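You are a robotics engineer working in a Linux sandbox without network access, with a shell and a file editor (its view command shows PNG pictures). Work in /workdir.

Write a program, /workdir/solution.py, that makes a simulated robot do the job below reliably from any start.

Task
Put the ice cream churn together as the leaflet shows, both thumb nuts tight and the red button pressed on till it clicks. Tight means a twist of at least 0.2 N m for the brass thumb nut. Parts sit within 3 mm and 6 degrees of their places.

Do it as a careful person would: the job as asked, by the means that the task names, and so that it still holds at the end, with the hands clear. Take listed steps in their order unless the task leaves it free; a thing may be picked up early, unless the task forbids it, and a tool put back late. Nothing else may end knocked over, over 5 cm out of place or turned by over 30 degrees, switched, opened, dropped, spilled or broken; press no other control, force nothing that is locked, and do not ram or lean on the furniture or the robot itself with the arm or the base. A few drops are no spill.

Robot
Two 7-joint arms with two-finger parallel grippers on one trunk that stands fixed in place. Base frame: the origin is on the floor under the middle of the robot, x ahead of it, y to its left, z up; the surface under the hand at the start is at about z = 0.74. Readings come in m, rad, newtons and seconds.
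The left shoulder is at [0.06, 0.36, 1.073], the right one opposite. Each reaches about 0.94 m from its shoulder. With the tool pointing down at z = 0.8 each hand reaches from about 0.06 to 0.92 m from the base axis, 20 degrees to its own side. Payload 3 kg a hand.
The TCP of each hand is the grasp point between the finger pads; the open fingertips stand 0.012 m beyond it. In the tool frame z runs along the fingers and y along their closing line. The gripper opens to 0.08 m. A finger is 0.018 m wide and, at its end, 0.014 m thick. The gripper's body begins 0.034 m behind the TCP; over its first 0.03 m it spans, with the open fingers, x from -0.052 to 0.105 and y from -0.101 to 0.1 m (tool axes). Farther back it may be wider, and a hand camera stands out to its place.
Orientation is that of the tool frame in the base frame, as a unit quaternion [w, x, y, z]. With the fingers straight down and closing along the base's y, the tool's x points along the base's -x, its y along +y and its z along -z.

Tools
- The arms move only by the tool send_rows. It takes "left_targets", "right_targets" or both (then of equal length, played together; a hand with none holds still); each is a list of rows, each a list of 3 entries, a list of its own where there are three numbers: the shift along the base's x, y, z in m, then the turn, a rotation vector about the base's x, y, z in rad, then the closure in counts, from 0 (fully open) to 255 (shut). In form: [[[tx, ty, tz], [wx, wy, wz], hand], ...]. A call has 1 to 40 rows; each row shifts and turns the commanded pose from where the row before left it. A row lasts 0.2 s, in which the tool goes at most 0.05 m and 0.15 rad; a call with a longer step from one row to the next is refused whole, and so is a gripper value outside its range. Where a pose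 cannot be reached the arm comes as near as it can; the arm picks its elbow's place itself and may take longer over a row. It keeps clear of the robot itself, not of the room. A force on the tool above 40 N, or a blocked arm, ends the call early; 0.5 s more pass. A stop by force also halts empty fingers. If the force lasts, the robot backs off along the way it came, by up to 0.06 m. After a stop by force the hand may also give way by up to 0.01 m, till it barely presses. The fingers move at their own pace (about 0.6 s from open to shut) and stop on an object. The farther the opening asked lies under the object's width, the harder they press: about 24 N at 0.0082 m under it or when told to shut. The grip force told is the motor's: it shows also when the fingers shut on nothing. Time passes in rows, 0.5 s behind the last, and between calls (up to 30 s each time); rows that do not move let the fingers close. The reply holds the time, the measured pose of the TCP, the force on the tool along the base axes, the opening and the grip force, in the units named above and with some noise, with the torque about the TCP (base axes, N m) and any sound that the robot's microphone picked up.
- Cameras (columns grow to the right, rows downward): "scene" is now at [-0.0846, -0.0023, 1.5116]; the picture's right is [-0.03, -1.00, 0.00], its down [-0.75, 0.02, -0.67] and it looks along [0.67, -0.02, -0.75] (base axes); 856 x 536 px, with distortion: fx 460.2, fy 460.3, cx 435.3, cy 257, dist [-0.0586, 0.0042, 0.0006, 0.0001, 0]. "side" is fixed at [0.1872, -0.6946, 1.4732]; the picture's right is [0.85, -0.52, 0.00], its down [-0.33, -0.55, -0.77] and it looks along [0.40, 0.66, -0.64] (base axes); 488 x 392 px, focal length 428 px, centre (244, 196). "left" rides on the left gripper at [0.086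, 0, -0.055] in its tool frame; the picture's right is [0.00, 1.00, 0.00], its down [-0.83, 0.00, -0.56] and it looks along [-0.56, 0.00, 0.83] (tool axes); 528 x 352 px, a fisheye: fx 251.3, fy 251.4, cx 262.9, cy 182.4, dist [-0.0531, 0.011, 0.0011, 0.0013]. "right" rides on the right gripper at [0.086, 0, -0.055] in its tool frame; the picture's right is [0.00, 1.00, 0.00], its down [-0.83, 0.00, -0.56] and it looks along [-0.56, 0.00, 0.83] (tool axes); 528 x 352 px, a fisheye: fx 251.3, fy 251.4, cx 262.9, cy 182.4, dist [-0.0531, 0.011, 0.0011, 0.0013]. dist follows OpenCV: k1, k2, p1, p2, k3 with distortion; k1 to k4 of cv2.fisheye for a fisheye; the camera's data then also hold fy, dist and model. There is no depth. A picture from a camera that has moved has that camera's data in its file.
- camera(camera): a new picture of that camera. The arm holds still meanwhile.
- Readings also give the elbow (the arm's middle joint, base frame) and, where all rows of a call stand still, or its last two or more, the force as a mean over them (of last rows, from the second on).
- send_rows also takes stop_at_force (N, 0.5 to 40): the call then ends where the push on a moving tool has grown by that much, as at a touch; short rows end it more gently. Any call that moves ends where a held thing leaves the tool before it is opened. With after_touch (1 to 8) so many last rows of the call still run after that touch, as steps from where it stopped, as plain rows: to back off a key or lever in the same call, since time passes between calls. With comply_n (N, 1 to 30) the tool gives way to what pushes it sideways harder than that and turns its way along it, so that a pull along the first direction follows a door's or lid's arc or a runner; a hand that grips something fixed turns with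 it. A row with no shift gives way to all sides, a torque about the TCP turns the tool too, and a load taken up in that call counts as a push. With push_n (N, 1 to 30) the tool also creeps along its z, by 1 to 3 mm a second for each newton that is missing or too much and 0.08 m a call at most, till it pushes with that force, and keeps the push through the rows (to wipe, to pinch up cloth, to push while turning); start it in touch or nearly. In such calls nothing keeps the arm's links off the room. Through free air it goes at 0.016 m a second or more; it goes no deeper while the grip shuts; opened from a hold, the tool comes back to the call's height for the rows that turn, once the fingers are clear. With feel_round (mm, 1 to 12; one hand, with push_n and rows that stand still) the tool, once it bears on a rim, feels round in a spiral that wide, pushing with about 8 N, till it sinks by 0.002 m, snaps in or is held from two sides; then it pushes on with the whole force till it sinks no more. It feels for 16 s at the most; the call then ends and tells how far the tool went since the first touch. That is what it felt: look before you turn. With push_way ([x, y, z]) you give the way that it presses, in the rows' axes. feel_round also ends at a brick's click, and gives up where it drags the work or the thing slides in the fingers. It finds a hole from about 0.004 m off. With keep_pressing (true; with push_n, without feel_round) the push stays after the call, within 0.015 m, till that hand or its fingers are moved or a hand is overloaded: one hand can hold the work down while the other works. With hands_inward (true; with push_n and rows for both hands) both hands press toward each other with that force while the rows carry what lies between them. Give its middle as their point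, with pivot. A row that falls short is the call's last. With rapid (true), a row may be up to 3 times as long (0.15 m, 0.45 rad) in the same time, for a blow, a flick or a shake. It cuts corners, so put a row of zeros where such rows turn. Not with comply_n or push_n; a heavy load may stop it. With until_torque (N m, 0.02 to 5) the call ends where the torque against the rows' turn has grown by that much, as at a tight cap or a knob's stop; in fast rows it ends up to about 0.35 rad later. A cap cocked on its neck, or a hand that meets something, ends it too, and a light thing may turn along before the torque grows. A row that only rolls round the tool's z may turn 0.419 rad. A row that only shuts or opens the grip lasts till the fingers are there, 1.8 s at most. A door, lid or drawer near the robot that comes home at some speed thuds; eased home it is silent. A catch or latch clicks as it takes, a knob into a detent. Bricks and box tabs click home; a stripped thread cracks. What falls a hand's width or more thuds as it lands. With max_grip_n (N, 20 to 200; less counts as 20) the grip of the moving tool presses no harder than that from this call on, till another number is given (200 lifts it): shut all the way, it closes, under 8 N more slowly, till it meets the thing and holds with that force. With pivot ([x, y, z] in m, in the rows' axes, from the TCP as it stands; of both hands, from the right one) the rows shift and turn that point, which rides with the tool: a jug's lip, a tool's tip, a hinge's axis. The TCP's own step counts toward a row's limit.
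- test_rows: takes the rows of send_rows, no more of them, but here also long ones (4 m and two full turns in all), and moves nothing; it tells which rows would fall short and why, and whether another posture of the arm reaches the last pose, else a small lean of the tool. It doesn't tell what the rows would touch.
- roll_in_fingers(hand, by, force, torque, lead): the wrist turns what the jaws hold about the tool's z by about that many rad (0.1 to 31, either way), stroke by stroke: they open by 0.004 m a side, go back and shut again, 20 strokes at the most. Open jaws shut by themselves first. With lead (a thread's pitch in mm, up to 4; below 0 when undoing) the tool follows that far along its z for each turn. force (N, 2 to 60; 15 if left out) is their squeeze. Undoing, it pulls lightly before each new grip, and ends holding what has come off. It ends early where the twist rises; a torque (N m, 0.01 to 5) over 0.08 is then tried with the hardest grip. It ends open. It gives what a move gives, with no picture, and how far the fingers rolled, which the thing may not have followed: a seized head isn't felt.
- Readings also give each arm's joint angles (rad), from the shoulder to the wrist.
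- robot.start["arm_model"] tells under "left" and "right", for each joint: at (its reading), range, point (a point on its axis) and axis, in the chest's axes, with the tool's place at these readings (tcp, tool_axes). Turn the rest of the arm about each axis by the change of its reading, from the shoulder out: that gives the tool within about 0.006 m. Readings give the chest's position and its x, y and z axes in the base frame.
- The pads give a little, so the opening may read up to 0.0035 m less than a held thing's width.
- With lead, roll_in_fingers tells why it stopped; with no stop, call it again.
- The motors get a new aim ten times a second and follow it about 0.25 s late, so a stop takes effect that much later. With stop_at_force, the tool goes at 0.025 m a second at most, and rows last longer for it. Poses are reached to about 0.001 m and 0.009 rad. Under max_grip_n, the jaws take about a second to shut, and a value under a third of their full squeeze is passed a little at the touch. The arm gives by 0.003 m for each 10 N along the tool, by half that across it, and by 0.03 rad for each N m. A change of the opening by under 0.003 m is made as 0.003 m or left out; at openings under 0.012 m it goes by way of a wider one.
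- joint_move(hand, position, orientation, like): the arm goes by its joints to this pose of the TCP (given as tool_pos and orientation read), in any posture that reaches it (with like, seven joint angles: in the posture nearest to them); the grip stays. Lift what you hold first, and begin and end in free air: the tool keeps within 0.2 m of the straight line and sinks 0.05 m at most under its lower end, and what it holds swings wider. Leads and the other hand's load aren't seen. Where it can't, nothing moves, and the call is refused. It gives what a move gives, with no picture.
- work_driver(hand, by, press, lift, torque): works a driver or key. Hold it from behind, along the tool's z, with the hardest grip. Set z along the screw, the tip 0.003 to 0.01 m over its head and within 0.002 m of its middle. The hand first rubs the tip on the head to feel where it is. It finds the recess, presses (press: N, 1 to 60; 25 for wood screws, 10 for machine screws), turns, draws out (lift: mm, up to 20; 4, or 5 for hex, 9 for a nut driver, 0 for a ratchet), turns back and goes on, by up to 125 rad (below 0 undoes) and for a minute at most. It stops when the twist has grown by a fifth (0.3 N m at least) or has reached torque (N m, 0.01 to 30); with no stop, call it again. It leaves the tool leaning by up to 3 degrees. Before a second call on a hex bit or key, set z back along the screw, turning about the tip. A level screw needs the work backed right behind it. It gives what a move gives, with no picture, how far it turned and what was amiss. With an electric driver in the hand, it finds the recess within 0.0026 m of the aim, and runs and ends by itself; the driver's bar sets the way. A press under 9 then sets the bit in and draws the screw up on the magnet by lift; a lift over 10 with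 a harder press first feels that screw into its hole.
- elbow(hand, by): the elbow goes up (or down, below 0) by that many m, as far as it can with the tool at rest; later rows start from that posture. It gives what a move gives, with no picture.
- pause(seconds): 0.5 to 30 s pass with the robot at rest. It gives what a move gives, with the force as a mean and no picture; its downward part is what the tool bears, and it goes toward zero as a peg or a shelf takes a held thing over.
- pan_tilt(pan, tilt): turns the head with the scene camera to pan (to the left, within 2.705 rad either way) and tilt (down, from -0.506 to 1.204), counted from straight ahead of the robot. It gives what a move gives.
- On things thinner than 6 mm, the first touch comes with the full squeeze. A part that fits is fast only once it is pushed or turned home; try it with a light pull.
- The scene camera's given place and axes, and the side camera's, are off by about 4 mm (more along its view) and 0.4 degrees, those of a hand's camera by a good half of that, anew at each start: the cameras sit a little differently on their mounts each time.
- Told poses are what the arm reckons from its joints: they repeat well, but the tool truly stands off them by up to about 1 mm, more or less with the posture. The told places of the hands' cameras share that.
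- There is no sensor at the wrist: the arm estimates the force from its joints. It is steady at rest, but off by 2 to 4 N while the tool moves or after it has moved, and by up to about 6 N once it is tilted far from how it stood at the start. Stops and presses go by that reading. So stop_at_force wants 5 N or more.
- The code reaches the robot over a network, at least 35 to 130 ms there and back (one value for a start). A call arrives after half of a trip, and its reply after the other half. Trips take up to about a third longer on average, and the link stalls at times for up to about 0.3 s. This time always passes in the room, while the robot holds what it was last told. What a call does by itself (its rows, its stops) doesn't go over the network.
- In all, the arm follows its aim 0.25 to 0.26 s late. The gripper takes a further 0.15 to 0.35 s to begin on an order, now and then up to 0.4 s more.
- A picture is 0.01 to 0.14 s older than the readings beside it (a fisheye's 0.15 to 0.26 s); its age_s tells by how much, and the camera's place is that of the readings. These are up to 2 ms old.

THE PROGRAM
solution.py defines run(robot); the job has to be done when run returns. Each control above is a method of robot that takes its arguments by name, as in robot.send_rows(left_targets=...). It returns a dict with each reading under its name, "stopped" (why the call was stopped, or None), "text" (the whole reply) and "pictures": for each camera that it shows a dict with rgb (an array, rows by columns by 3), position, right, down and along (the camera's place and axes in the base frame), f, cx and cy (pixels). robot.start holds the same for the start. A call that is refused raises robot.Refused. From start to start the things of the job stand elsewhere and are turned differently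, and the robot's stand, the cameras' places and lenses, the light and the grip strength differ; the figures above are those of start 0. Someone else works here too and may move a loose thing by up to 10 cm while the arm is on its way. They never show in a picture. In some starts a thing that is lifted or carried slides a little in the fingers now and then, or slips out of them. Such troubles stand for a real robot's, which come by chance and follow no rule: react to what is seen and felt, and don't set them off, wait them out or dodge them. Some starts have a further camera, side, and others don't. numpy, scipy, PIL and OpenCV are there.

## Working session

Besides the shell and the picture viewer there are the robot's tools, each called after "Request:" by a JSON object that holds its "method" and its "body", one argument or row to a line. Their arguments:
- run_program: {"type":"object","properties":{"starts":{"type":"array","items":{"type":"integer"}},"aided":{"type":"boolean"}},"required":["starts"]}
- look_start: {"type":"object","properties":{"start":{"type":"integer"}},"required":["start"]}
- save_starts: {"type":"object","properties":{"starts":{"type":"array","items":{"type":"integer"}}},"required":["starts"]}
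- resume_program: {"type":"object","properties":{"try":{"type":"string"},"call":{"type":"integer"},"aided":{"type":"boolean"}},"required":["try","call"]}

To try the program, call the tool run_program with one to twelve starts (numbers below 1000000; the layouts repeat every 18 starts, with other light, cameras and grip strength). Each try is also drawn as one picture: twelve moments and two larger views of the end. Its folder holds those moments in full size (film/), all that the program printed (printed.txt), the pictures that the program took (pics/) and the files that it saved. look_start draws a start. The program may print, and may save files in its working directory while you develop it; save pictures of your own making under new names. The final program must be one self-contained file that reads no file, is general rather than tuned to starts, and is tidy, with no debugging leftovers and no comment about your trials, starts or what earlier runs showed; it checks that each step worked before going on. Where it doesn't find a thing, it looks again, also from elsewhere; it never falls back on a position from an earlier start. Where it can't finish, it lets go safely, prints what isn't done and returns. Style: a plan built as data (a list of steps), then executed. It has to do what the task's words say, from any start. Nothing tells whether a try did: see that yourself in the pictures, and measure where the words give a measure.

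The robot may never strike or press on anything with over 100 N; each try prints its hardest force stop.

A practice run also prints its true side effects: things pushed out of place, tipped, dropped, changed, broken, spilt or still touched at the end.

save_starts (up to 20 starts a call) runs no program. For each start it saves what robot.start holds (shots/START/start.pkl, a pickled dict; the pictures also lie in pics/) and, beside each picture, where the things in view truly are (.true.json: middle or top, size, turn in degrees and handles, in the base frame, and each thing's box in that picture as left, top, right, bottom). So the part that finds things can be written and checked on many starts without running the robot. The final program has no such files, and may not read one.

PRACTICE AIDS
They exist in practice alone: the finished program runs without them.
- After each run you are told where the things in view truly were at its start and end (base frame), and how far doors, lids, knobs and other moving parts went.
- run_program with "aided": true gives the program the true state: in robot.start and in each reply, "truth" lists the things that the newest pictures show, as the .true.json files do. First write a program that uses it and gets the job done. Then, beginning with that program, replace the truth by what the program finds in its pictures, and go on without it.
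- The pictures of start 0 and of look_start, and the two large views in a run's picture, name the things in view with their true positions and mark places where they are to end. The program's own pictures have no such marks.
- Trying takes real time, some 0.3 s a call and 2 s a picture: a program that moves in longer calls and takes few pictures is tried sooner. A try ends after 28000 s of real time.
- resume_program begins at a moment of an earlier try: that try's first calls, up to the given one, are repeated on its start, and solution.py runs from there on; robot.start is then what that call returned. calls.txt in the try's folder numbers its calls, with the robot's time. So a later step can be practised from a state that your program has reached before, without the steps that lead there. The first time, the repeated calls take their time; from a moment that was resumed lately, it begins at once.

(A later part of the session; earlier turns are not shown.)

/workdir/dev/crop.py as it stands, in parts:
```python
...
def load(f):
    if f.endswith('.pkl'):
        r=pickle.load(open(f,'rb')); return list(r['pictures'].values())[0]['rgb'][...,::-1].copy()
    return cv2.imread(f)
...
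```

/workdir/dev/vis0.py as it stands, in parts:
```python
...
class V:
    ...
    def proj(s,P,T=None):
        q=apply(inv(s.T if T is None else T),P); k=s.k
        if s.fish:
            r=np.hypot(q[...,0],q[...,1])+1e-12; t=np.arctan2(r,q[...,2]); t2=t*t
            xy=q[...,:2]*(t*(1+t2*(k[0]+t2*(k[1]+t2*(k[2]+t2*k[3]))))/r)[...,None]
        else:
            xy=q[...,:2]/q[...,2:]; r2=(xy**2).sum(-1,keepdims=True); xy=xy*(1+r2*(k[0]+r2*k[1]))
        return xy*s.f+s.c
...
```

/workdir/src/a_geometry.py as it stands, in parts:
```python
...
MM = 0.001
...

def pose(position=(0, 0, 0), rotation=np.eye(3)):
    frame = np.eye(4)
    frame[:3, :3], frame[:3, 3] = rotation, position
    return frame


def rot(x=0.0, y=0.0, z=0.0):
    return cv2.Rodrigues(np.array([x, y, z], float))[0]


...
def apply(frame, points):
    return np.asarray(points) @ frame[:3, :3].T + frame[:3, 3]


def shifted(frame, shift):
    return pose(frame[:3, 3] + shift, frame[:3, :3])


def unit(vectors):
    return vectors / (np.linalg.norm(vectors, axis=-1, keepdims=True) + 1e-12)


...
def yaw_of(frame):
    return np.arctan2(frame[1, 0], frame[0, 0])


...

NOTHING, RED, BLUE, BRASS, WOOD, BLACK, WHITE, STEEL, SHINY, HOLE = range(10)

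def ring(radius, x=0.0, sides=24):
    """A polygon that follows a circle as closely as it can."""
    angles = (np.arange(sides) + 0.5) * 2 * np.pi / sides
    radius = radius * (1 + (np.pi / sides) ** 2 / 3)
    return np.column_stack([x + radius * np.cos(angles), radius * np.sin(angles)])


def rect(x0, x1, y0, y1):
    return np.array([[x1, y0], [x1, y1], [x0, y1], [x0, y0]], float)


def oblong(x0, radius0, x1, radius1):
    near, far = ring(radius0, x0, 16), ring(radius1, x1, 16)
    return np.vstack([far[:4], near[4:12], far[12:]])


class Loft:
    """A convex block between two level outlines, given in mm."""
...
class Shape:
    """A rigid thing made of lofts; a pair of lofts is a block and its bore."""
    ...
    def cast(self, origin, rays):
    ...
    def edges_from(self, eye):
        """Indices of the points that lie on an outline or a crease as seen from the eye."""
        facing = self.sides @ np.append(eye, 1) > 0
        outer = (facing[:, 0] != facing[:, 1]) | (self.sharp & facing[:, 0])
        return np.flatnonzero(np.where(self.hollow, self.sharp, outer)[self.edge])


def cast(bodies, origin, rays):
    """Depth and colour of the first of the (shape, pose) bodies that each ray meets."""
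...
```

View /workdir/view/a.png

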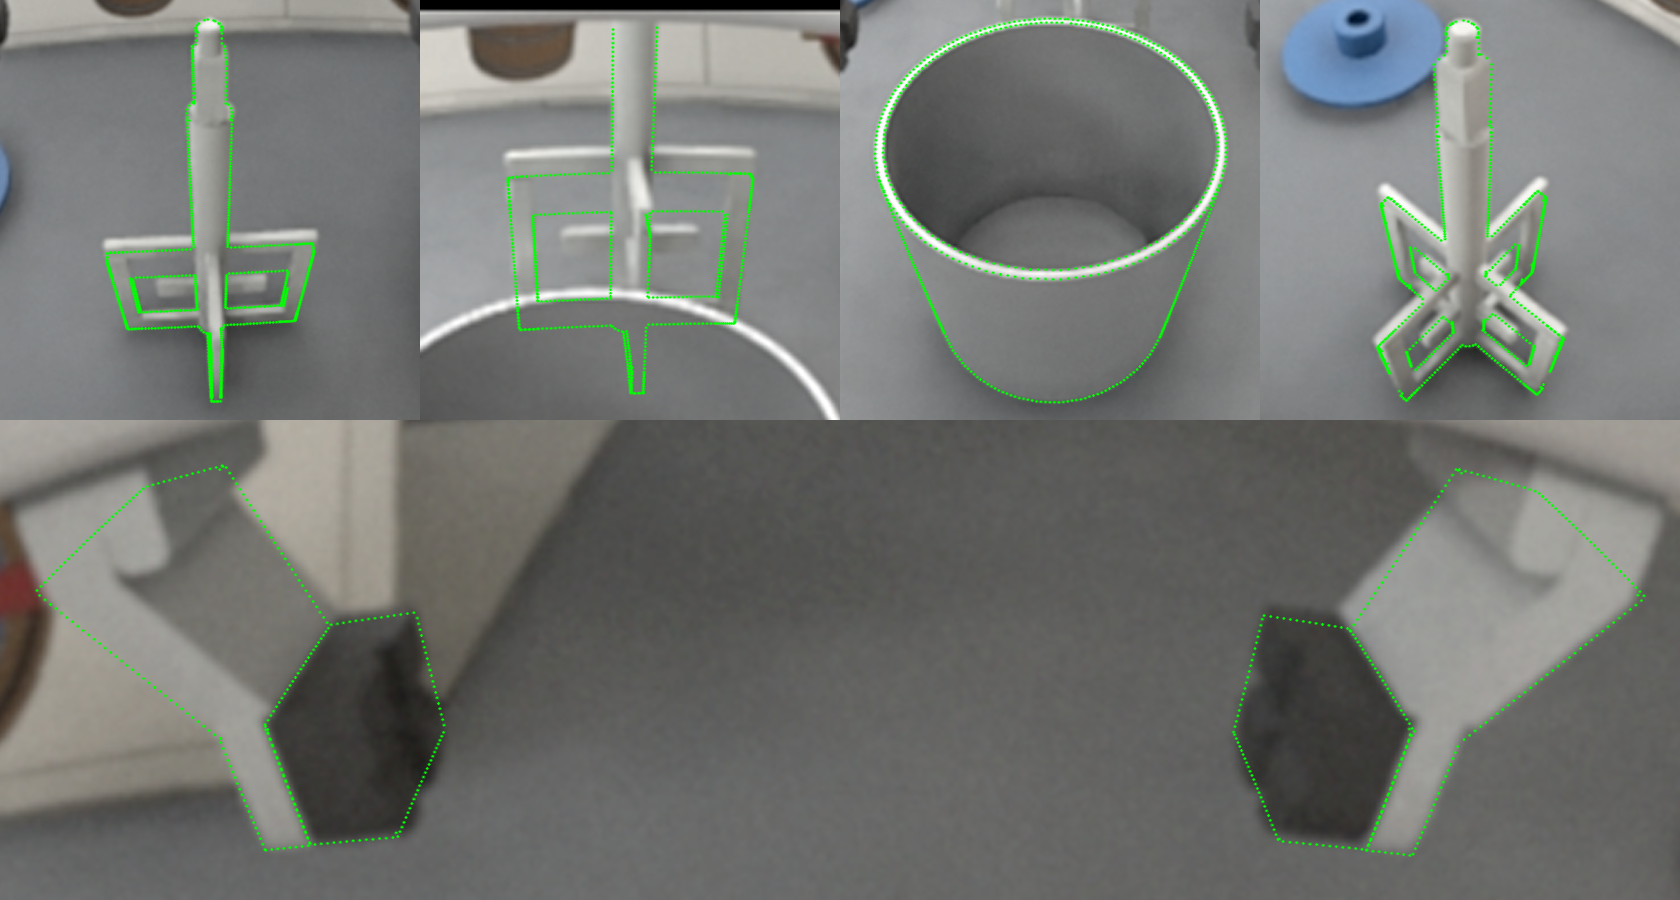

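```bash
cd /workdir
cat > src/b_parts.py <<'E'
# ---------------------------------------------------------------- the churn and its surroundings (mm)

def tube(colour, z0, z1, radius, bore, sides=24, top=None):
    return Loft(colour, z0, z1, ring(radius, 0, sides), top=top), Loft(HOLE, z0, z1, ring(bore, 0, sides))


def pail_shape():
    solids = [(Loft(WOOD, 0, 125.2, ring(70.3, 0, 40), ring(81.9, 0, 40)),
               Loft(LINING, 12, 125.2, ring(62.5, 0, 40), ring(73, 0, 40))),
              (Loft(LINING, 12, 23.8, ring(50.5, 0, 32), top=SHINY), Loft(LINING, 12, 23.8, ring(45.8, 0, 32)))]
    for side in (1, -1):
        stud = ring(3, side * 94, 12)
        solids += [Loft(RED, 115, 124.8, rect(*sorted((side * 79, side * 106)), -12.7, 12.7)),
                   Loft(STEEL, 124.8, 148, stud), Loft(STEEL, 148, 150, stud, ring(1.5, side * 94, 12))]
    return Shape(*solids)


def paddle_shape():
    pin = ring(3.1, 0, 12)
    solids = [Loft(WHITE, 0, 133, ring(6.1, 0, 12)), Loft(WHITE, 133, 153.5, rect(-4, 4, -4, 4)),
              Loft(WHITE, 153.5, 161.5, pin), Loft(WHITE, 161.5, 163, pin, ring(1.8, 0, 12))]
    for z0, z1, start, end in ((0, 8, -38.4, 38.4), (60.5, 68, -38.4, 38.4), (8, 60.5, 31.4, 38.4),
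                               (8, 60.5, -38.4, -31.4), (30.5, 37.5, -22, 22)):
        solids += [Loft(WHITE, z0, z1, rect(start, end, -2, 2)), Loft(WHITE, z0, z1, rect(-2, 2, start, end))]
    return Shape(*solids)


def bridge_shape():
    arms = [(Loft(RED, 0, 7.9, oblong(x0, 12, x1, 12)), Loft(HOLE, 0, 7.9, ring(3.2, hole, 12)))
            for x0, x1, hole in ((20, 94, 94), (-94, -20, -94))]
    hub = Loft(RED, 7.9, 25.6, ring(22.3), ring(20.2)), Loft(HOLE, 7.9, 25.6, ring(6.7))
    return Shape(*arms, tube(RED, 0, 7.9, 27.5, 6.7), hub)


def crank_shape():
    square = rect(-4.3, 4.3, -4.3, 4.3)
    return Shape((Loft(BLACK, 0, 15.8, ring(12.6)), Loft(HOLE, 0, 15.8, square)),
                 (Loft(BLACK, 0, 6.3, oblong(0, 12.5, 60, 8.7)), Loft(HOLE, 0, 6.3, square)),
                 Loft(WOOD, 6.3, 30, ring(6.3, 60, 16), ring(10, 60, 16)),
                 Loft(WOOD, 30, 42, ring(10, 60, 16), ring(9.5, 60, 16)), spacing=MM)


def nut_shape():
    angles = np.arange(8) * np.pi / 4
    lobes = 13.3 * np.column_stack([np.cos(angles), np.sin(angles)])
    return Shape(tube(BRASS, 0, 5.5, 7, 2.9, 12),
                 (Loft(BRASS, 5.5, 15.4, lobes), Loft(HOLE, 5.5, 15.4, ring(2.9, 0, 12))), spacing=0.7 * MM)


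def finger_shape(side):
    def section(half_width, inner, outer):
        return rect(-half_width, half_width, *sorted((side * inner, side * outer)))

    plate, root = section(8.75, 9.83, 15.05), section(10.5, 17.4, 27.08)
    return Shape(Loft(BLACK, -4.48, 10, section(8.75, 0.45, 9.83)), Loft(WHITE, -3.81, 10, plate),
                 Loft(WHITE, -24, -3.81, root, plate), Loft(UNKNOWN, -34, -22, section(11, 5, 28)), spacing=0.7 * MM)


PAIL = pail_shape()
CAN = Shape((Loft(STEEL, 0, 88.2, ring(42.5, 0, 32), ring(42.8, 0, 32), top=SHINY),
             Loft(STEEL, 2, 88.2, ring(40.7, 0, 32))))
PADDLE = paddle_shape()
LID = Shape(tube(BLUE, 0, 6.5, 39.5, 6.5, 32), tube(BLUE, 6.5, 10.6, 44.8, 6.5, 32), tube(BLUE, 10.6, 27.6, 13.7, 6.5))
BRIDGE = bridge_shape()
NUT = nut_shape()
CRANK = crank_shape()
BUTTON = Shape((Loft(RED, 0, 13.3, ring(9.6), ring(9.8)), Loft(HOLE, 0, 10, ring(3.2, 0, 12))),
               Loft(RED, 13.3, 15.4, ring(9.8), ring(6.5)), spacing=0.7 * MM)
LEAFLET = Shape(Loft(WHITE, 0, 265, rect(-210, 210, -96, 96), rect(-210, 210, -2, 2)), spacing=4 * MM)
CARTON = Shape(Loft(BLUE, 0, 180, rect(-60, 60, -35, 35)), spacing=3 * MM)
FINGERS = {side: finger_shape(side) for side in (1, -1)}
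PALM = Shape(Loft(UNKNOWN, -105, -33, rect(-21, 21, -102, 102)), spacing=0.05)


E
sed -i 's/^NOTHING, RED, BLUE, BRASS, WOOD, BLACK, WHITE, STEEL, SHINY, HOLE = range(10)/NOTHING, RED, BLUE, BRASS, WOOD, LINING, BLACK, WHITE, STEEL, SHINY, HOLE, UNKNOWN = range(12)/' src/a_geometry.py
cat > dev/tr.py <<'E'
import json,pickle
NAMES={'wooden churn pail':'pail','churn can':'can','churn paddle':'paddle','blue can lid':'lid','red churn bridge':'bridge','churn crank':'crank','brass thumb nut':'nut','red crank button':'button','churn leaflet':'leaflet','rock salt carton':'carton'}
SH=dict(pail=PAIL,can=CAN,paddle=PADDLE,lid=LID,bridge=BRIDGE,crank=CRANK,nut=NUT,button=BUTTON,leaflet=LEAFLET,carton=CARTON)
def true_of(s):
    out={}
    for s2 in (s%18,s%18+18):
      for c in ('scene','left','right','side'):
        for t in json.load(open(f'/workdir/shots/{s2}/pics/000_{c}.true.json'))['things']:
            if t['name'] not in NAMES: continue
            n=NAMES[t['name']]; T=pose([*t['centre'][:2],.74],rot(z=np.radians(t['yaw'])))
            if n=='crank': T=T@pose([-.029,0,0])
            out[(n,*t['centre'])]=(n,T,t['size'])
    return [v[:2] for v in out.values()]
E
cat > dev/hue.py <<'E'
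exec(open('/workdir/dev/vis0.py').read()); exec(open('/workdir/src/b_parts.py').read()); exec(open('/workdir/dev/tr.py').read())
A={}
for s in range(0,36):
    B=true_of(s)
    for c in ('scene','left','right'):
        v=V(f'shots/{s}/start.pkl',c); im=v.img; px=im[::6,::6].reshape(-1,3); px=px[(px.min(1)>35)&(px.max(1)<235)]
        grey=np.median(px/px.mean(1,keepdims=True),0); im=im/grey.astype(np.float32)
        L=im.mean(2); bg=cv2.resize(cv2.medianBlur(np.clip(L[::4,::4],0,255).astype(np.uint8),21),L.shape[::-1])
        for n,T in B:
            sh=SH[n]; r=np.random.rand(300,3); P=apply(T,sh.corners.min(0)*r+sh.corners.max(0)*(1-r)); e=v.T[:3,3]; ray=unit(P-e)
            d,col=cast([(SH[m],U) for m,U in B],e,ray); d1,_=cast([(sh,T)],e,ray); uv=v.proj(P).round().astype(int)
            ok=(d==d1)&(d<9)&(uv>5).all(1)&(uv<np.array(L.shape[::-1])-5).all(1)
            if v.fish: ok&=(uv[:,1]<235)&(abs(uv[:,0]-264)<190)
            for k in set(col[ok]):
                q=uv[ok&(col==k)]
                if len(q)<25: continue
                R,G,Bl=np.median(im[q[:,1],q[:,0]],0); m=(R+G+Bl)/3; a,b=R-(G+Bl)/2,(G-Bl)*.866
                A.setdefault((n,k),[]).append([np.degrees(np.arctan2(b,a)),np.hypot(a,b)/(m+10),m/np.median(bg[q[:,1],q[:,0]]),m])
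np.set_printoptions(precision=2,suppress=True,linewidth=200)
for k,v in sorted(A.items()): print(k[0],int(k[1]),len(v),*np.percentile(v,[2,50,98],axis=0).T)
for s in range(18): print(s,[(n,T[:2,3].round(2),round(np.degrees(yaw_of(T)))) for n,T in true_of(s) if n in('leaflet','carton')],end='; ')
E
python3 dev/hue.py; grep -ho '"rock salt[^}]*' shots/*/pics/*.true.json | head -1
```

```text
bridge 1 109 [0.04 2.94 4.15] [0.5  0.87 1.01] [0.61 0.73 0.92] [35.94 54.15 98.67]
button 1 85 [-9.54  2.19  4.97] [0.16 0.69 0.9 ] [0.61 0.76 0.92] [ 41.98  60.95 105.78]
can 8 82 [-165.95 -135.77  175.57] [0.   0.03 0.08] [0.64 0.8  1.15] [ 51.82  72.12 110.05]
crank 4 89 [21.09 32.3  48.31] [0.12 0.42 0.54] [0.44 0.89 1.11] [ 41.01  66.57 127.18]
crank 6 98 [-177.1   -87.5   119.21] [0.   0.02 0.08] [0.42 0.51 0.85] [24.62 43.02 99.8 ]
leaflet 7 34 [-34.56  39.25  50.69] [0.01 0.05 0.09] [1.01 1.06 1.54] [ 93.62 121.37 161.87]
lid 2 85 [-147.05 -143.08 -139.12] [0.35 0.54 0.71] [0.92 1.   1.13] [ 91.21 112.91 169.45]
nut 3 195 [34.02 42.67 56.65] [0.1  0.65 0.81] [0.6  0.86 1.57] [ 44.22  68.15 155.9 ]
paddle 7 79 [-173.03   42.77  166.18] [0.   0.02 0.05] [0.86 1.08 1.66] [ 77.59 107.5  175.96]
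pail 4 121 [20.3  26.88 32.14] [0.38 0.47 0.55] [0.59 0.89 1.37] [33.96 51.31 87.52]
pail 5 107 [23.69 27.81 30.8 ] [0.55 0.66 0.81] [0.32 0.54 0.82] [15.19 27.9  48.19]
0 [('leaflet', array([0.9 , 0.13]), -86)]; 1 [('leaflet', array([0.94, 0.2 ]), -92), ('leaflet', array([0.94, 0.2 ]), -92)]; 2 [('leaflet', array([0.85, 0.15]), -93)]; 3 []; 4 []; 5 []; 6 []; 7 []; 8 [('leaflet', array([0.94, 0.09]), -88)]; 9 [('leaflet', array([0.88, 0.15]), -80), ('leaflet', array([0.88, 0.15]), -81)]; 10 []; 11 [('leaflet', array([0.85, 0.1 ]), -85)]; 12 []; 13 []; 14 [('leaflet', array([0.94, 0.15]), -98)]; 15 [('leaflet', array([0.94, 0.1 ]), -85)]; 16 []; 17 []; 
```

```bash
cd /workdir; cat > src/c_vision.py <<'E'
# ---------------------------------------------------------------- seeing

HUES = np.radians([[2, 12], [-143, 18], [45, 9], [27, 9]]).astype(np.float32)  # middle and width
LOOKS = np.zeros((12, 5))  # for each colour: red, blue, brass, wood, lightness
LOOKS[[RED, BLUE, BRASS, WOOD, LINING], [0, 1, 2, 3, 3]] = 1
LOOKS[[HOLE, BLACK, LINING, SHINY, WHITE], 4] = -2, -1, -0.1, 0.6, 1


def tints(rgb):
    """How red, blue, brassy and wooden each pixel is, from 0 to 1."""
    a, b = rgb[..., 0] - (rgb[..., 1] + rgb[..., 2]) / 2, (rgb[..., 1] - rgb[..., 2]) * 0.866
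    vivid = np.clip((np.hypot(a, b) / (rgb.mean(-1) + 10) - 0.1) / 0.25, 0, 1)
    return vivid[..., None] * np.exp(-((np.arctan2(b, a)[..., None] - HUES[:, 0]) / HUES[:, 1]) ** 4)


class View:
    """A picture, the pose of its camera and the bodies that always stand in front of it."""

    def __init__(self, picture, correction=np.eye(4)):
        left, _, right = np.linalg.svd(np.column_stack([picture[k] for k in ("right", "down", "along")]))
        self.told = pose(picture["position"], left @ right)
        self.frame = self.told @ correction
        self.focal = np.array([picture["f"], picture.get("fy", picture["f"])])
        self.middle = np.array([picture["cx"], picture["cy"]]) - 0.5
        self.fisheye = picture.get("model") == "fisheye"
        self.lens = np.append(np.array(picture.get("dist", [0, 0]))[3 if self.fisheye else 1::-1], 1)
        self.size = np.array(picture["rgb"].shape[1::-1])
        self.screens = []
        rgb = cv2.GaussianBlur(np.asarray(picture["rgb"], np.float32), (0, 0), 0.6)
        sample = rgb[::6, ::6].reshape(-1, 3)
        sample = sample[(sample.min(1) > 0.7 * sample.max(1) + 4) & (sample.max(1) < 240)]
        self.rgb = rgb / np.median(sample / sample.mean(1, keepdims=True), 0) if len(sample) else rgb

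    @property
    def eye(self):
        return self.frame[:3, 3]

    def project(self, points):
        local = apply(inv(self.frame), points)
        off = np.hypot(local[..., 0], local[..., 1]) + 1e-12
        angle = np.arctan2(off, local[..., 2])
        radius = angle if self.fisheye else np.tan(np.minimum(angle, 1.1))
        scale = radius * np.polyval(self.lens, radius ** 2) / off
        return local[..., :2] * scale[..., None] * self.focal + self.middle

    def on_level(self, pixels, height):
        """Where the rays through these pixels meet a level plane."""
        flat = (np.asarray(pixels, float) - self.middle) / self.focal
        radius = bent = np.linalg.norm(flat, axis=-1, keepdims=True)
        for _ in range(6):
            radius = bent / np.polyval(self.lens, radius ** 2)
        angle = radius if self.fisheye else np.arctan(radius)
        rays = np.concatenate([unit(flat) * np.sin(angle), np.cos(angle)], -1) @ self.frame[:3, :3].T
        return self.eye + rays * (height - self.eye[2]) / np.minimum(rays[..., 2:], -0.01)

    def shows(self, pixels):
        inside = np.all((pixels > 4) & (pixels < self.size - 5), axis=-1)
        if self.fisheye:
            inside &= np.linalg.norm(pixels - self.size / 2, axis=-1) < self.size[0] / 2 - 10
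        return inside

    def maps(self, grain):
        """Tints, lightness against the surroundings and edge direction, at a coarser grain."""
        rgb = cv2.resize(self.rgb, None, fx=1 / grain, fy=1 / grain, interpolation=cv2.INTER_AREA)
        grey = rgb.mean(2) + 6
        around = cv2.resize(cv2.medianBlur(np.minimum(grey[::4, ::4], 255).astype(np.uint8), 17), grey.shape[::-1])
        dx, dy = (cv2.Sobel(rgb, cv2.CV_32F, *way) / (8 * grey[..., None]) for way in ((1, 0), (0, 1)))
        xx, yy, xy = (cv2.GaussianBlur((p * q).sum(2), (0, 0), 0.8) for p, q in ((dx, dx), (dy, dy), (dx, dy)))
        energy = xx + yy + 0.002
        return np.stack([*np.moveaxis(tints(rgb), 2, 0), np.tanh(np.log(grey / around) / 0.35),
                         (xx - yy) / energy, 2 * xy / energy])


@dataclass
class Outline:
    """The visible edges of a shape in a picture."""
    points: np.ndarray    # in the shape's frame
    pixels: np.ndarray
    normals: np.ndarray
    contrast: np.ndarray  # the expected change of LOOKS along the normal
    seen: float           # share of the shape's outline that nothing else hides


def outline(view, shape, frame, others=(), most=700):
    index = shape.edges_from(apply(inv(frame), view.eye))
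    size = shape.radius * view.focal[0] / np.linalg.norm(frame[:3, 3] - view.eye)
    index = index[np.linspace(0, len(index) - 1, int(min(most, len(index), 30 + 8 * size))).astype(int)]
    points, tangents = apply(frame, shape.points[index]), shape.tangents[index] @ frame[:3, :3].T
    distance, rays = np.linalg.norm(points - view.eye, axis=1), unit(points - view.eye)
    across = np.cross(tangents, rays)
    aside = unit(across) * 1.2 / view.focal[0]
    fan = np.vstack([rays, unit(rays + aside), unit(rays - aside)])
    depth, colour = (a.reshape(3, -1) for a in cast([(shape, frame)], view.eye, fan))
    own = (depth[0] > distance - 0.4 * MM) & (colour[1] != colour[2]) & (np.linalg.norm(across, axis=1) > 0.3)
    other_depth, other_colour = (a.reshape(3, -1) for a in cast([*others, *view.screens], view.eye, fan))
    colour = np.where(other_depth < depth, np.where(colour == HOLE, UNKNOWN, other_colour), colour)
    pixels, ahead, beside = view.project(np.stack([points, points + 0.1 * MM * tangents, points + 0.1 * aside]))
    normals = unit(ahead - pixels) @ [[0, 1], [-1, 0]]
    normals *= np.sign(np.sum(normals * (beside - pixels), 1))[:, None]
    keep = own & (other_depth[0] > distance - 0.4 * MM) & view.shows(pixels)
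    keep &= (colour[1] != colour[2]) & (colour[1:].max(0) < UNKNOWN)
    contrast = np.clip(LOOKS[colour[1]] - LOOKS[colour[2]], -1, 1)
    return Outline(shape.points[index][keep], pixels[keep], normals[keep], contrast[keep],
                   keep.sum() / max(own.sum(), 1))


def match(view, edges, reach):
    """For each edge point: the offset along its normal to the likeliest edge in the picture, and its weight."""
    steps = np.arange(-reach - 2, reach + 2.1, 0.5)
    grid = edges.pixels[:, None] + edges.normals[:, None] * steps[:, None]
    along = (edges.normals @ [[0, 1], [-1, 0]])[:, None]
    strip = sum(cv2.remap(view.rgb, (grid + k * along).astype(np.float32), None, cv2.INTER_CUBIC)
                for k in (-1, 0, 1)).clip(0) / 3
    slope = np.linalg.norm(strip[:, 2:] - strip[:, :-2], axis=2)
    before, peak, after = slope[:, 2:-4], slope[:, 3:-3], slope[:, 4:-2]
    looks = np.dstack([tints(strip), np.log(strip.mean(2) + 6)])
    change = looks[:, 8:] - looks[:, :-8]
    change[..., 4] = np.tanh(change[..., 4] / 0.25)
    expected = np.abs(edges.contrast).sum(1, keepdims=True)
    agreement = np.einsum("nsc,nc->ns", change, edges.contrast) / np.maximum(expected, 0.1)
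    agreement = np.where(expected < 0.3, 0.7, np.clip(1.6 * agreement, 0, 1))
    steps = steps[4:-4]
    merit = (peak > before) * (peak >= after) * np.sqrt(peak) * agreement * np.exp(-(steps / reach) ** 2)
    best = np.arange(len(merit)), merit.argmax(1)
    bend = np.minimum(before[best] - 2 * peak[best] + after[best], -1e-6)
    weight = (merit[best] > 0) * agreement[best] * np.clip((peak[best] - 2) / 8, 0, 1)
    return np.where(weight > 0, steps[best[1]] + 0.25 * (before[best] - after[best]) / bend, 0), weight


def align(terms, frames_at, slack, reaches):
    """Finds the numbers x for which the (view, shape, others) terms, posed by frames_at(x), match their pictures.

    slack is how far each number is expected to lie from zero. Also gives the share of edges that were found."""
    x, prior = np.zeros(len(slack)), 1 / np.asarray(slack) ** 2
    for reach in reaches:
        frames, nudged = frames_at(x), [frames_at(x + 1e-5 * e) for e in np.eye(len(x))]
        rows = []
        for k, (view, shape, others) in enumerate(terms):
            edges = outline(view, shape, frames[k], others)
            if len(edges.points):
                moved = view.project(np.stack([apply(f[k], edges.points) for f in nudged])) - edges.pixels
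                rows.append(np.column_stack([*match(view, edges, reach), np.sum(moved * edges.normals, 2).T / 1e-5]))
        if sum(map(len, rows)) < 12:
            return x, 0.0
        rows = np.vstack(rows)
        offset, weight, jacobian, step = rows[:, 0], rows[:, 1], rows[:, 2:], np.zeros(len(x))
        for spread in np.geomspace(reach, max(reach / 4, 0.4), 6):
            weighted = jacobian.T * weight / (1 + ((offset - jacobian @ step) / spread) ** 2)
            step = np.linalg.solve(weighted @ jacobian + np.diag(prior), weighted @ offset - prior * x)
        x = x + step
    return x, float(np.mean((weight > 0.15) & (np.abs(offset - jacobian @ step) < 1)))


def slack_of(mm, degrees):
    return np.r_[np.array(mm) * MM, np.radians(degrees)]


STANDING = slack_of((20, 20, 0.5), (0.1, 0.1, 20))
LYING = slack_of((20, 20, 3), (15, 15, 20))


def nudge(x):
    return pose(x[:3], rot(*x[3:6]))


def fit(views, shape, frame, others=(), slack=STANDING, axes=None, reaches=(6, 4, 2.5, 1.5)):
    """Refines a pose, which may shift and turn by about slack in the given axes. Gives it with its quality."""
    axes = pose(frame[:3, 3]) if axes is None else axes
    local = inv(axes) @ frame
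    x, quality = align([(view, shape, others) for view in views],
                       lambda x: [axes @ nudge(x) @ local] * len(views), slack, reaches)
    return axes @ nudge(x) @ local, quality


def slide_template(maps, edges, grain, window):
    """The best shift of an outline within a window of the maps, in pixels, and its score."""
    expected = np.abs(edges.contrast).sum(1, keepdims=True)
    weights = edges.contrast / np.maximum(expected, 1)
    nx, ny = edges.normals.T
    score = np.zeros((2 * window + 1,) * 2, np.float32)
    for first, side, table in ((0, 1.5, weights), (0, -1.5, -weights), (5, 0, np.c_[nx * nx - ny * ny, 2 * nx * ny])):
        corners = np.rint((edges.pixels + 0.5) / grain - 0.5 + side * edges.normals).astype(int) + 2
        for point, channel in zip(*np.nonzero(np.abs(table) > 0.15)):
            u, v = corners[point]
            score += table[point, channel] * maps[first + channel, v:v + len(score), u:u + len(score)]
    v, u = np.unravel_index(score.argmax(), score.shape)
    return (np.array([u, v]) - window) * grain, score.max() / (2 * len(nx))


def detect(view, kind, rests, others, allowed, distance):
    """Poses at which a thing of this kind seems to rest in the picture, as (quality, pose), the best first."""
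    shape = kind.shape
    scale = view.focal[0] / distance
    grain = max(1.0, shape.radius * scale / 40)
    window = int(view.focal[0] / grain / 16) + 1
    maps = view.maps(grain)
    presence = cv2.blur(np.tensordot(LOOKS[kind.colour], maps[:5], 1), (3, 3)) + (kind.colour == STEEL)
    presence = cv2.dilate(presence, np.ones((2 * window + 5,) * 2))
    maps = np.pad(maps, ((0, 0), (window + 2, window + 4), (window + 2, window + 4)))
    cells = np.argwhere(presence[window::2 * window, window::2 * window] > 0.5)[:, ::-1]
    cells = (2 * cells + 1) * window * grain
    trials = []
    for rest, period in rests:
        anchor = apply(rest, shape.points.mean(0))
        spread = np.linalg.norm((apply(rest, shape.corners) - anchor)[:, :2], axis=1).max()
        turns = max(1, int(period * max(spread * scale / grain / 5, 3)))
        for cell, spot in zip(cells, view.on_level(cells, anchor[2])):
            if not allowed(spot, 1.5 * window * grain / scale):
                continue
            found = []
            for yaw in np.arange(turns) * period / turns:
                frame = pose(spot, rot(z=yaw)) @ shifted(rest, -anchor)
                edges = outline(view, shape, frame, most=160)
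                if len(edges.points) > 12 and edges.seen > 0.4:
                    shift, score = slide_template(maps, edges, grain, window)
                    found.append((score, shifted(frame, view.on_level(cell + shift, anchor[2]) - spot)))
            trials += sorted(found, key=lambda trial: -trial[0])[:2]
    trials = (frame for _, frame in sorted(trials, key=lambda trial: -trial[0])
              if allowed(frame[:3, 3], 0) and outline(view, shape, frame, others, most=160).seen > 0.5)
    results = []
    for frame in itertools.islice(trials, 4 + 2 * len(rests)):
        frame, quality = fit([view], shape, frame, others, reaches=np.array([4 * grain, 2 * grain, 2, 1.5]))
        results.append((quality, frame))
    return sorted(results, key=lambda result: -result[0])


E
cat > dev/t_det.py <<'E'
import sys,time
for f in ('a_geometry','b_parts','c_vision'): exec(open(f'/workdir/src/{f}.py').read())
exec(open('/workdir/dev/tr.py').read())
from types import SimpleNamespace as NS
K=dict(leaflet=(WHITE,np.pi),carton=(BLUE,np.pi),pail=(WOOD,np.pi),can=(STEEL,0),paddle=(WHITE,np.pi/2),lid=(BLUE,0),bridge=(RED,np.pi),crank=(BLACK,2*np.pi),nut=(BRASS,np.pi/4),button=(RED,0))
for s in map(int,sys.argv[1:]):
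    st=pickle.load(open(f'shots/{s}/start.pkl','rb')); v=View(st['pictures']['scene']); B=true_of(s); others=[]; out=f'{s}: '
    for n,(c,per) in K.items():
        t=time.time(); far=1.3 if n in('leaflet','carton') else 1.02
        r=detect(v,NS(shape=SH[n],colour=c),[(pose([0,0,TABLE_Z]),per)],others,lambda p,m:.25-m<p[0]<far+m and abs(p[1])<.68+m,1.05)
        Ts=[T for m,T in B if m==n]
        e=[min([np.linalg.norm(T[:3,3]-F[:3,3]) for T in Ts] or [np.linalg.norm(r[0][1][:3,3]-F[:3,3])]) for q,F in r]
        good=[q for (q,F),d in zip(r,e) if d<.02]; bad=[q for (q,F),d in zip(r,e) if d>=.02]
        out+=f'{n[:3]} {max(good or [0]):.2f}/{max(bad or [0]):.2f}'+(f' {time.time()-t:.1f}s' if s==0 else '')+' '
        if n in('leaflet','carton') and r: out+=f'({r[0][1][0,3]:.2f},{r[0][1][1,3]:.2f},{np.degrees(yaw_of(r[0][1]))-180:.0f}) '
        if r and r[0][0]>.4: others.append((SH[n],r[0][1]))
    print(out,flush=True)
E
export OMP_NUM_THREADS=1 OPENBLAS_NUM_THREADS=1; python3 dev/t_det.py 0 1 2 3 4 5 6 7 8 > /tmp/a & python3 dev/t_det.py 9 10 11 12 13 14 15 16 17 > /tmp/b; wait; cat /tmp/a /tmp/b
```

```text
0: lea 0.40/0.42 3.5s (1.27,0.48,-98) car 0.65/0.54 0.9s (1.00,0.48,-16) pai 0.86/0.26 2.1s can 0.79/0.52 0.5s pad 0.76/0.32 1.2s lid 0.76/0.14 0.4s bri 0.97/0.23 1.5s cra 0.96/0.56 6.1s nut 1.00/0.15 0.3s but 0.98/0.92 0.3s 
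1: lea 0.00/0.59 (0.96,0.20,-92) car 0.66/0.29 (1.04,0.57,-114) pai 0.80/0.23 can 0.89/0.55 pad 0.00/0.30 lid 1.00/0.00 bri 0.96/0.27 cra 0.00/0.38 nut 1.00/0.00 but 0.97/1.00 
2: lea 0.53/0.44 (0.86,0.16,-93) car 0.60/0.34 (0.92,0.58,-114) pai 0.78/0.30 can 0.91/0.57 pad 0.66/0.34 lid 1.00/0.00 bri 0.97/0.22 cra 0.93/0.43 nut 1.00/0.00 but 0.98/0.68 
3: lea 0.53/0.44 (1.02,0.17,-97) car 0.42/0.19 (1.07,0.57,-97) pai 0.87/0.25 can 0.85/0.49 pad 0.46/0.35 lid 0.99/0.00 bri 0.97/0.29 cra 0.93/0.33 nut 1.00/0.14 but 1.00/0.93 
4: lea 0.64/0.41 (1.04,0.04,-92) car 0.35/0.02 (1.10,0.51,-100) pai 0.71/0.24 can 0.88/0.82 pad 0.84/0.38 lid 0.94/0.00 bri 0.98/0.29 cra 0.87/0.64 nut 1.00/0.00 but 0.93/0.93 
5: lea 0.39/0.35 (0.56,0.16,-90) car 0.35/0.00 (1.07,0.39,-99) pai 0.81/0.24 can 0.93/0.54 pad 0.49/0.30 lid 0.77/0.21 bri 0.98/0.00 cra 0.94/0.36 nut 1.00/0.23 but 0.96/1.00 
6: lea 0.66/0.42 (1.02,0.18,-93) car 0.22/0.19 (1.08,0.56,-101) pai 0.88/0.27 can 0.80/0.59 pad 0.85/0.30 lid 0.87/0.00 bri 0.98/0.33 cra 0.91/0.42 nut 0.97/0.00 but 1.00/0.92 
7: lea 0.64/0.44 (0.96,0.09,-91) car 0.21/0.21 (0.82,0.25,-188) pai 0.83/0.24 can 0.77/0.79 pad 0.92/0.41 lid 0.93/0.50 bri 0.97/0.27 cra 0.00/0.43 nut 0.94/0.09 but 0.98/0.87 
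8: lea 0.00/0.61 (0.96,0.10,-88) car 0.54/0.43 (1.04,0.57,-101) pai 0.77/0.27 can 0.87/0.64 pad 0.00/0.75 lid 1.00/0.00 bri 0.95/0.28 cra 0.93/0.46 nut 1.00/0.00 but 1.00/0.93 
9: lea 0.48/0.52 (1.07,0.50,-83) car 0.60/0.30 (0.97,0.50,-117) pai 0.78/0.28 can 0.81/0.58 pad 0.88/0.29 lid 0.97/0.20 bri 0.93/0.26 cra 0.81/0.40 nut 1.00/0.11 but 1.00/0.86 
10: lea 0.53/0.52 (0.96,0.17,-92) car 0.49/0.40 (1.01,0.59,-59) pai 0.79/0.37 can 0.80/0.64 pad 0.60/0.29 lid 0.87/0.00 bri 0.99/0.20 cra 0.00/0.44 nut 1.00/0.00 but 0.98/0.93 
11: lea 0.65/0.38 (0.87,0.10,-85) car 0.48/0.46 (0.97,0.58,-13) pai 0.80/0.00 can 0.86/0.70 pad 0.92/0.52 lid 1.00/0.42 bri 0.96/0.31 cra 0.88/0.48 nut 1.00/0.39 but 1.00/1.00 
12: lea 0.37/0.34 (1.06,-0.02,-83) car 0.21/0.05 (0.67,0.46,-170) pai 0.84/0.16 can 0.87/0.51 pad 0.32/0.28 lid 0.95/0.16 bri 0.97/0.36 cra 0.94/0.52 nut 0.97/0.00 but 0.98/0.96 
13: lea 0.58/0.43 (1.08,-0.12,-91) car 0.57/0.54 (1.13,0.40,-82) pai 0.73/0.30 can 0.90/0.59 pad 0.31/0.38 lid 0.97/0.06 bri 0.91/0.34 cra 0.95/0.34 nut 1.00/0.16 but 1.00/0.92 
14: lea 0.47/0.47 (0.95,0.16,-98) car 0.69/0.59 (1.03,0.57,-116) pai 0.75/0.29 can 0.93/0.58 pad 0.36/0.37 lid 1.00/0.22 bri 0.90/0.22 cra 0.97/0.40 nut 0.97/0.50 but 0.98/0.96 
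15: lea 0.44/0.39 (0.94,0.10,-84) car 0.26/0.20 (1.02,0.50,-101) pai 0.72/0.24 can 0.84/0.78 pad 0.73/0.43 lid 0.87/0.28 bri 0.97/0.25 cra 0.97/0.62 nut 1.00/0.71 but 1.00/0.96 
16: lea 0.64/0.32 (1.08,0.11,-87) car 0.21/0.20 (0.87,0.51,-173) pai 0.84/0.30 can 0.90/0.70 pad 0.00/0.47 lid 0.92/0.02 bri 0.98/0.23 cra 0.90/0.38 nut 0.95/0.00 but 0.98/0.93 
17: lea 0.58/0.41 (0.86,0.16,-84) car 0.23/0.18 (0.80,0.22,-99) pai 0.79/0.26 can 0.89/0.46 pad 0.56/0.39 lid 0.86/0.43 bri 0.99/0.36 cra 0.71/0.46 nut 1.00/0.00 but 0.98/1.00 
```

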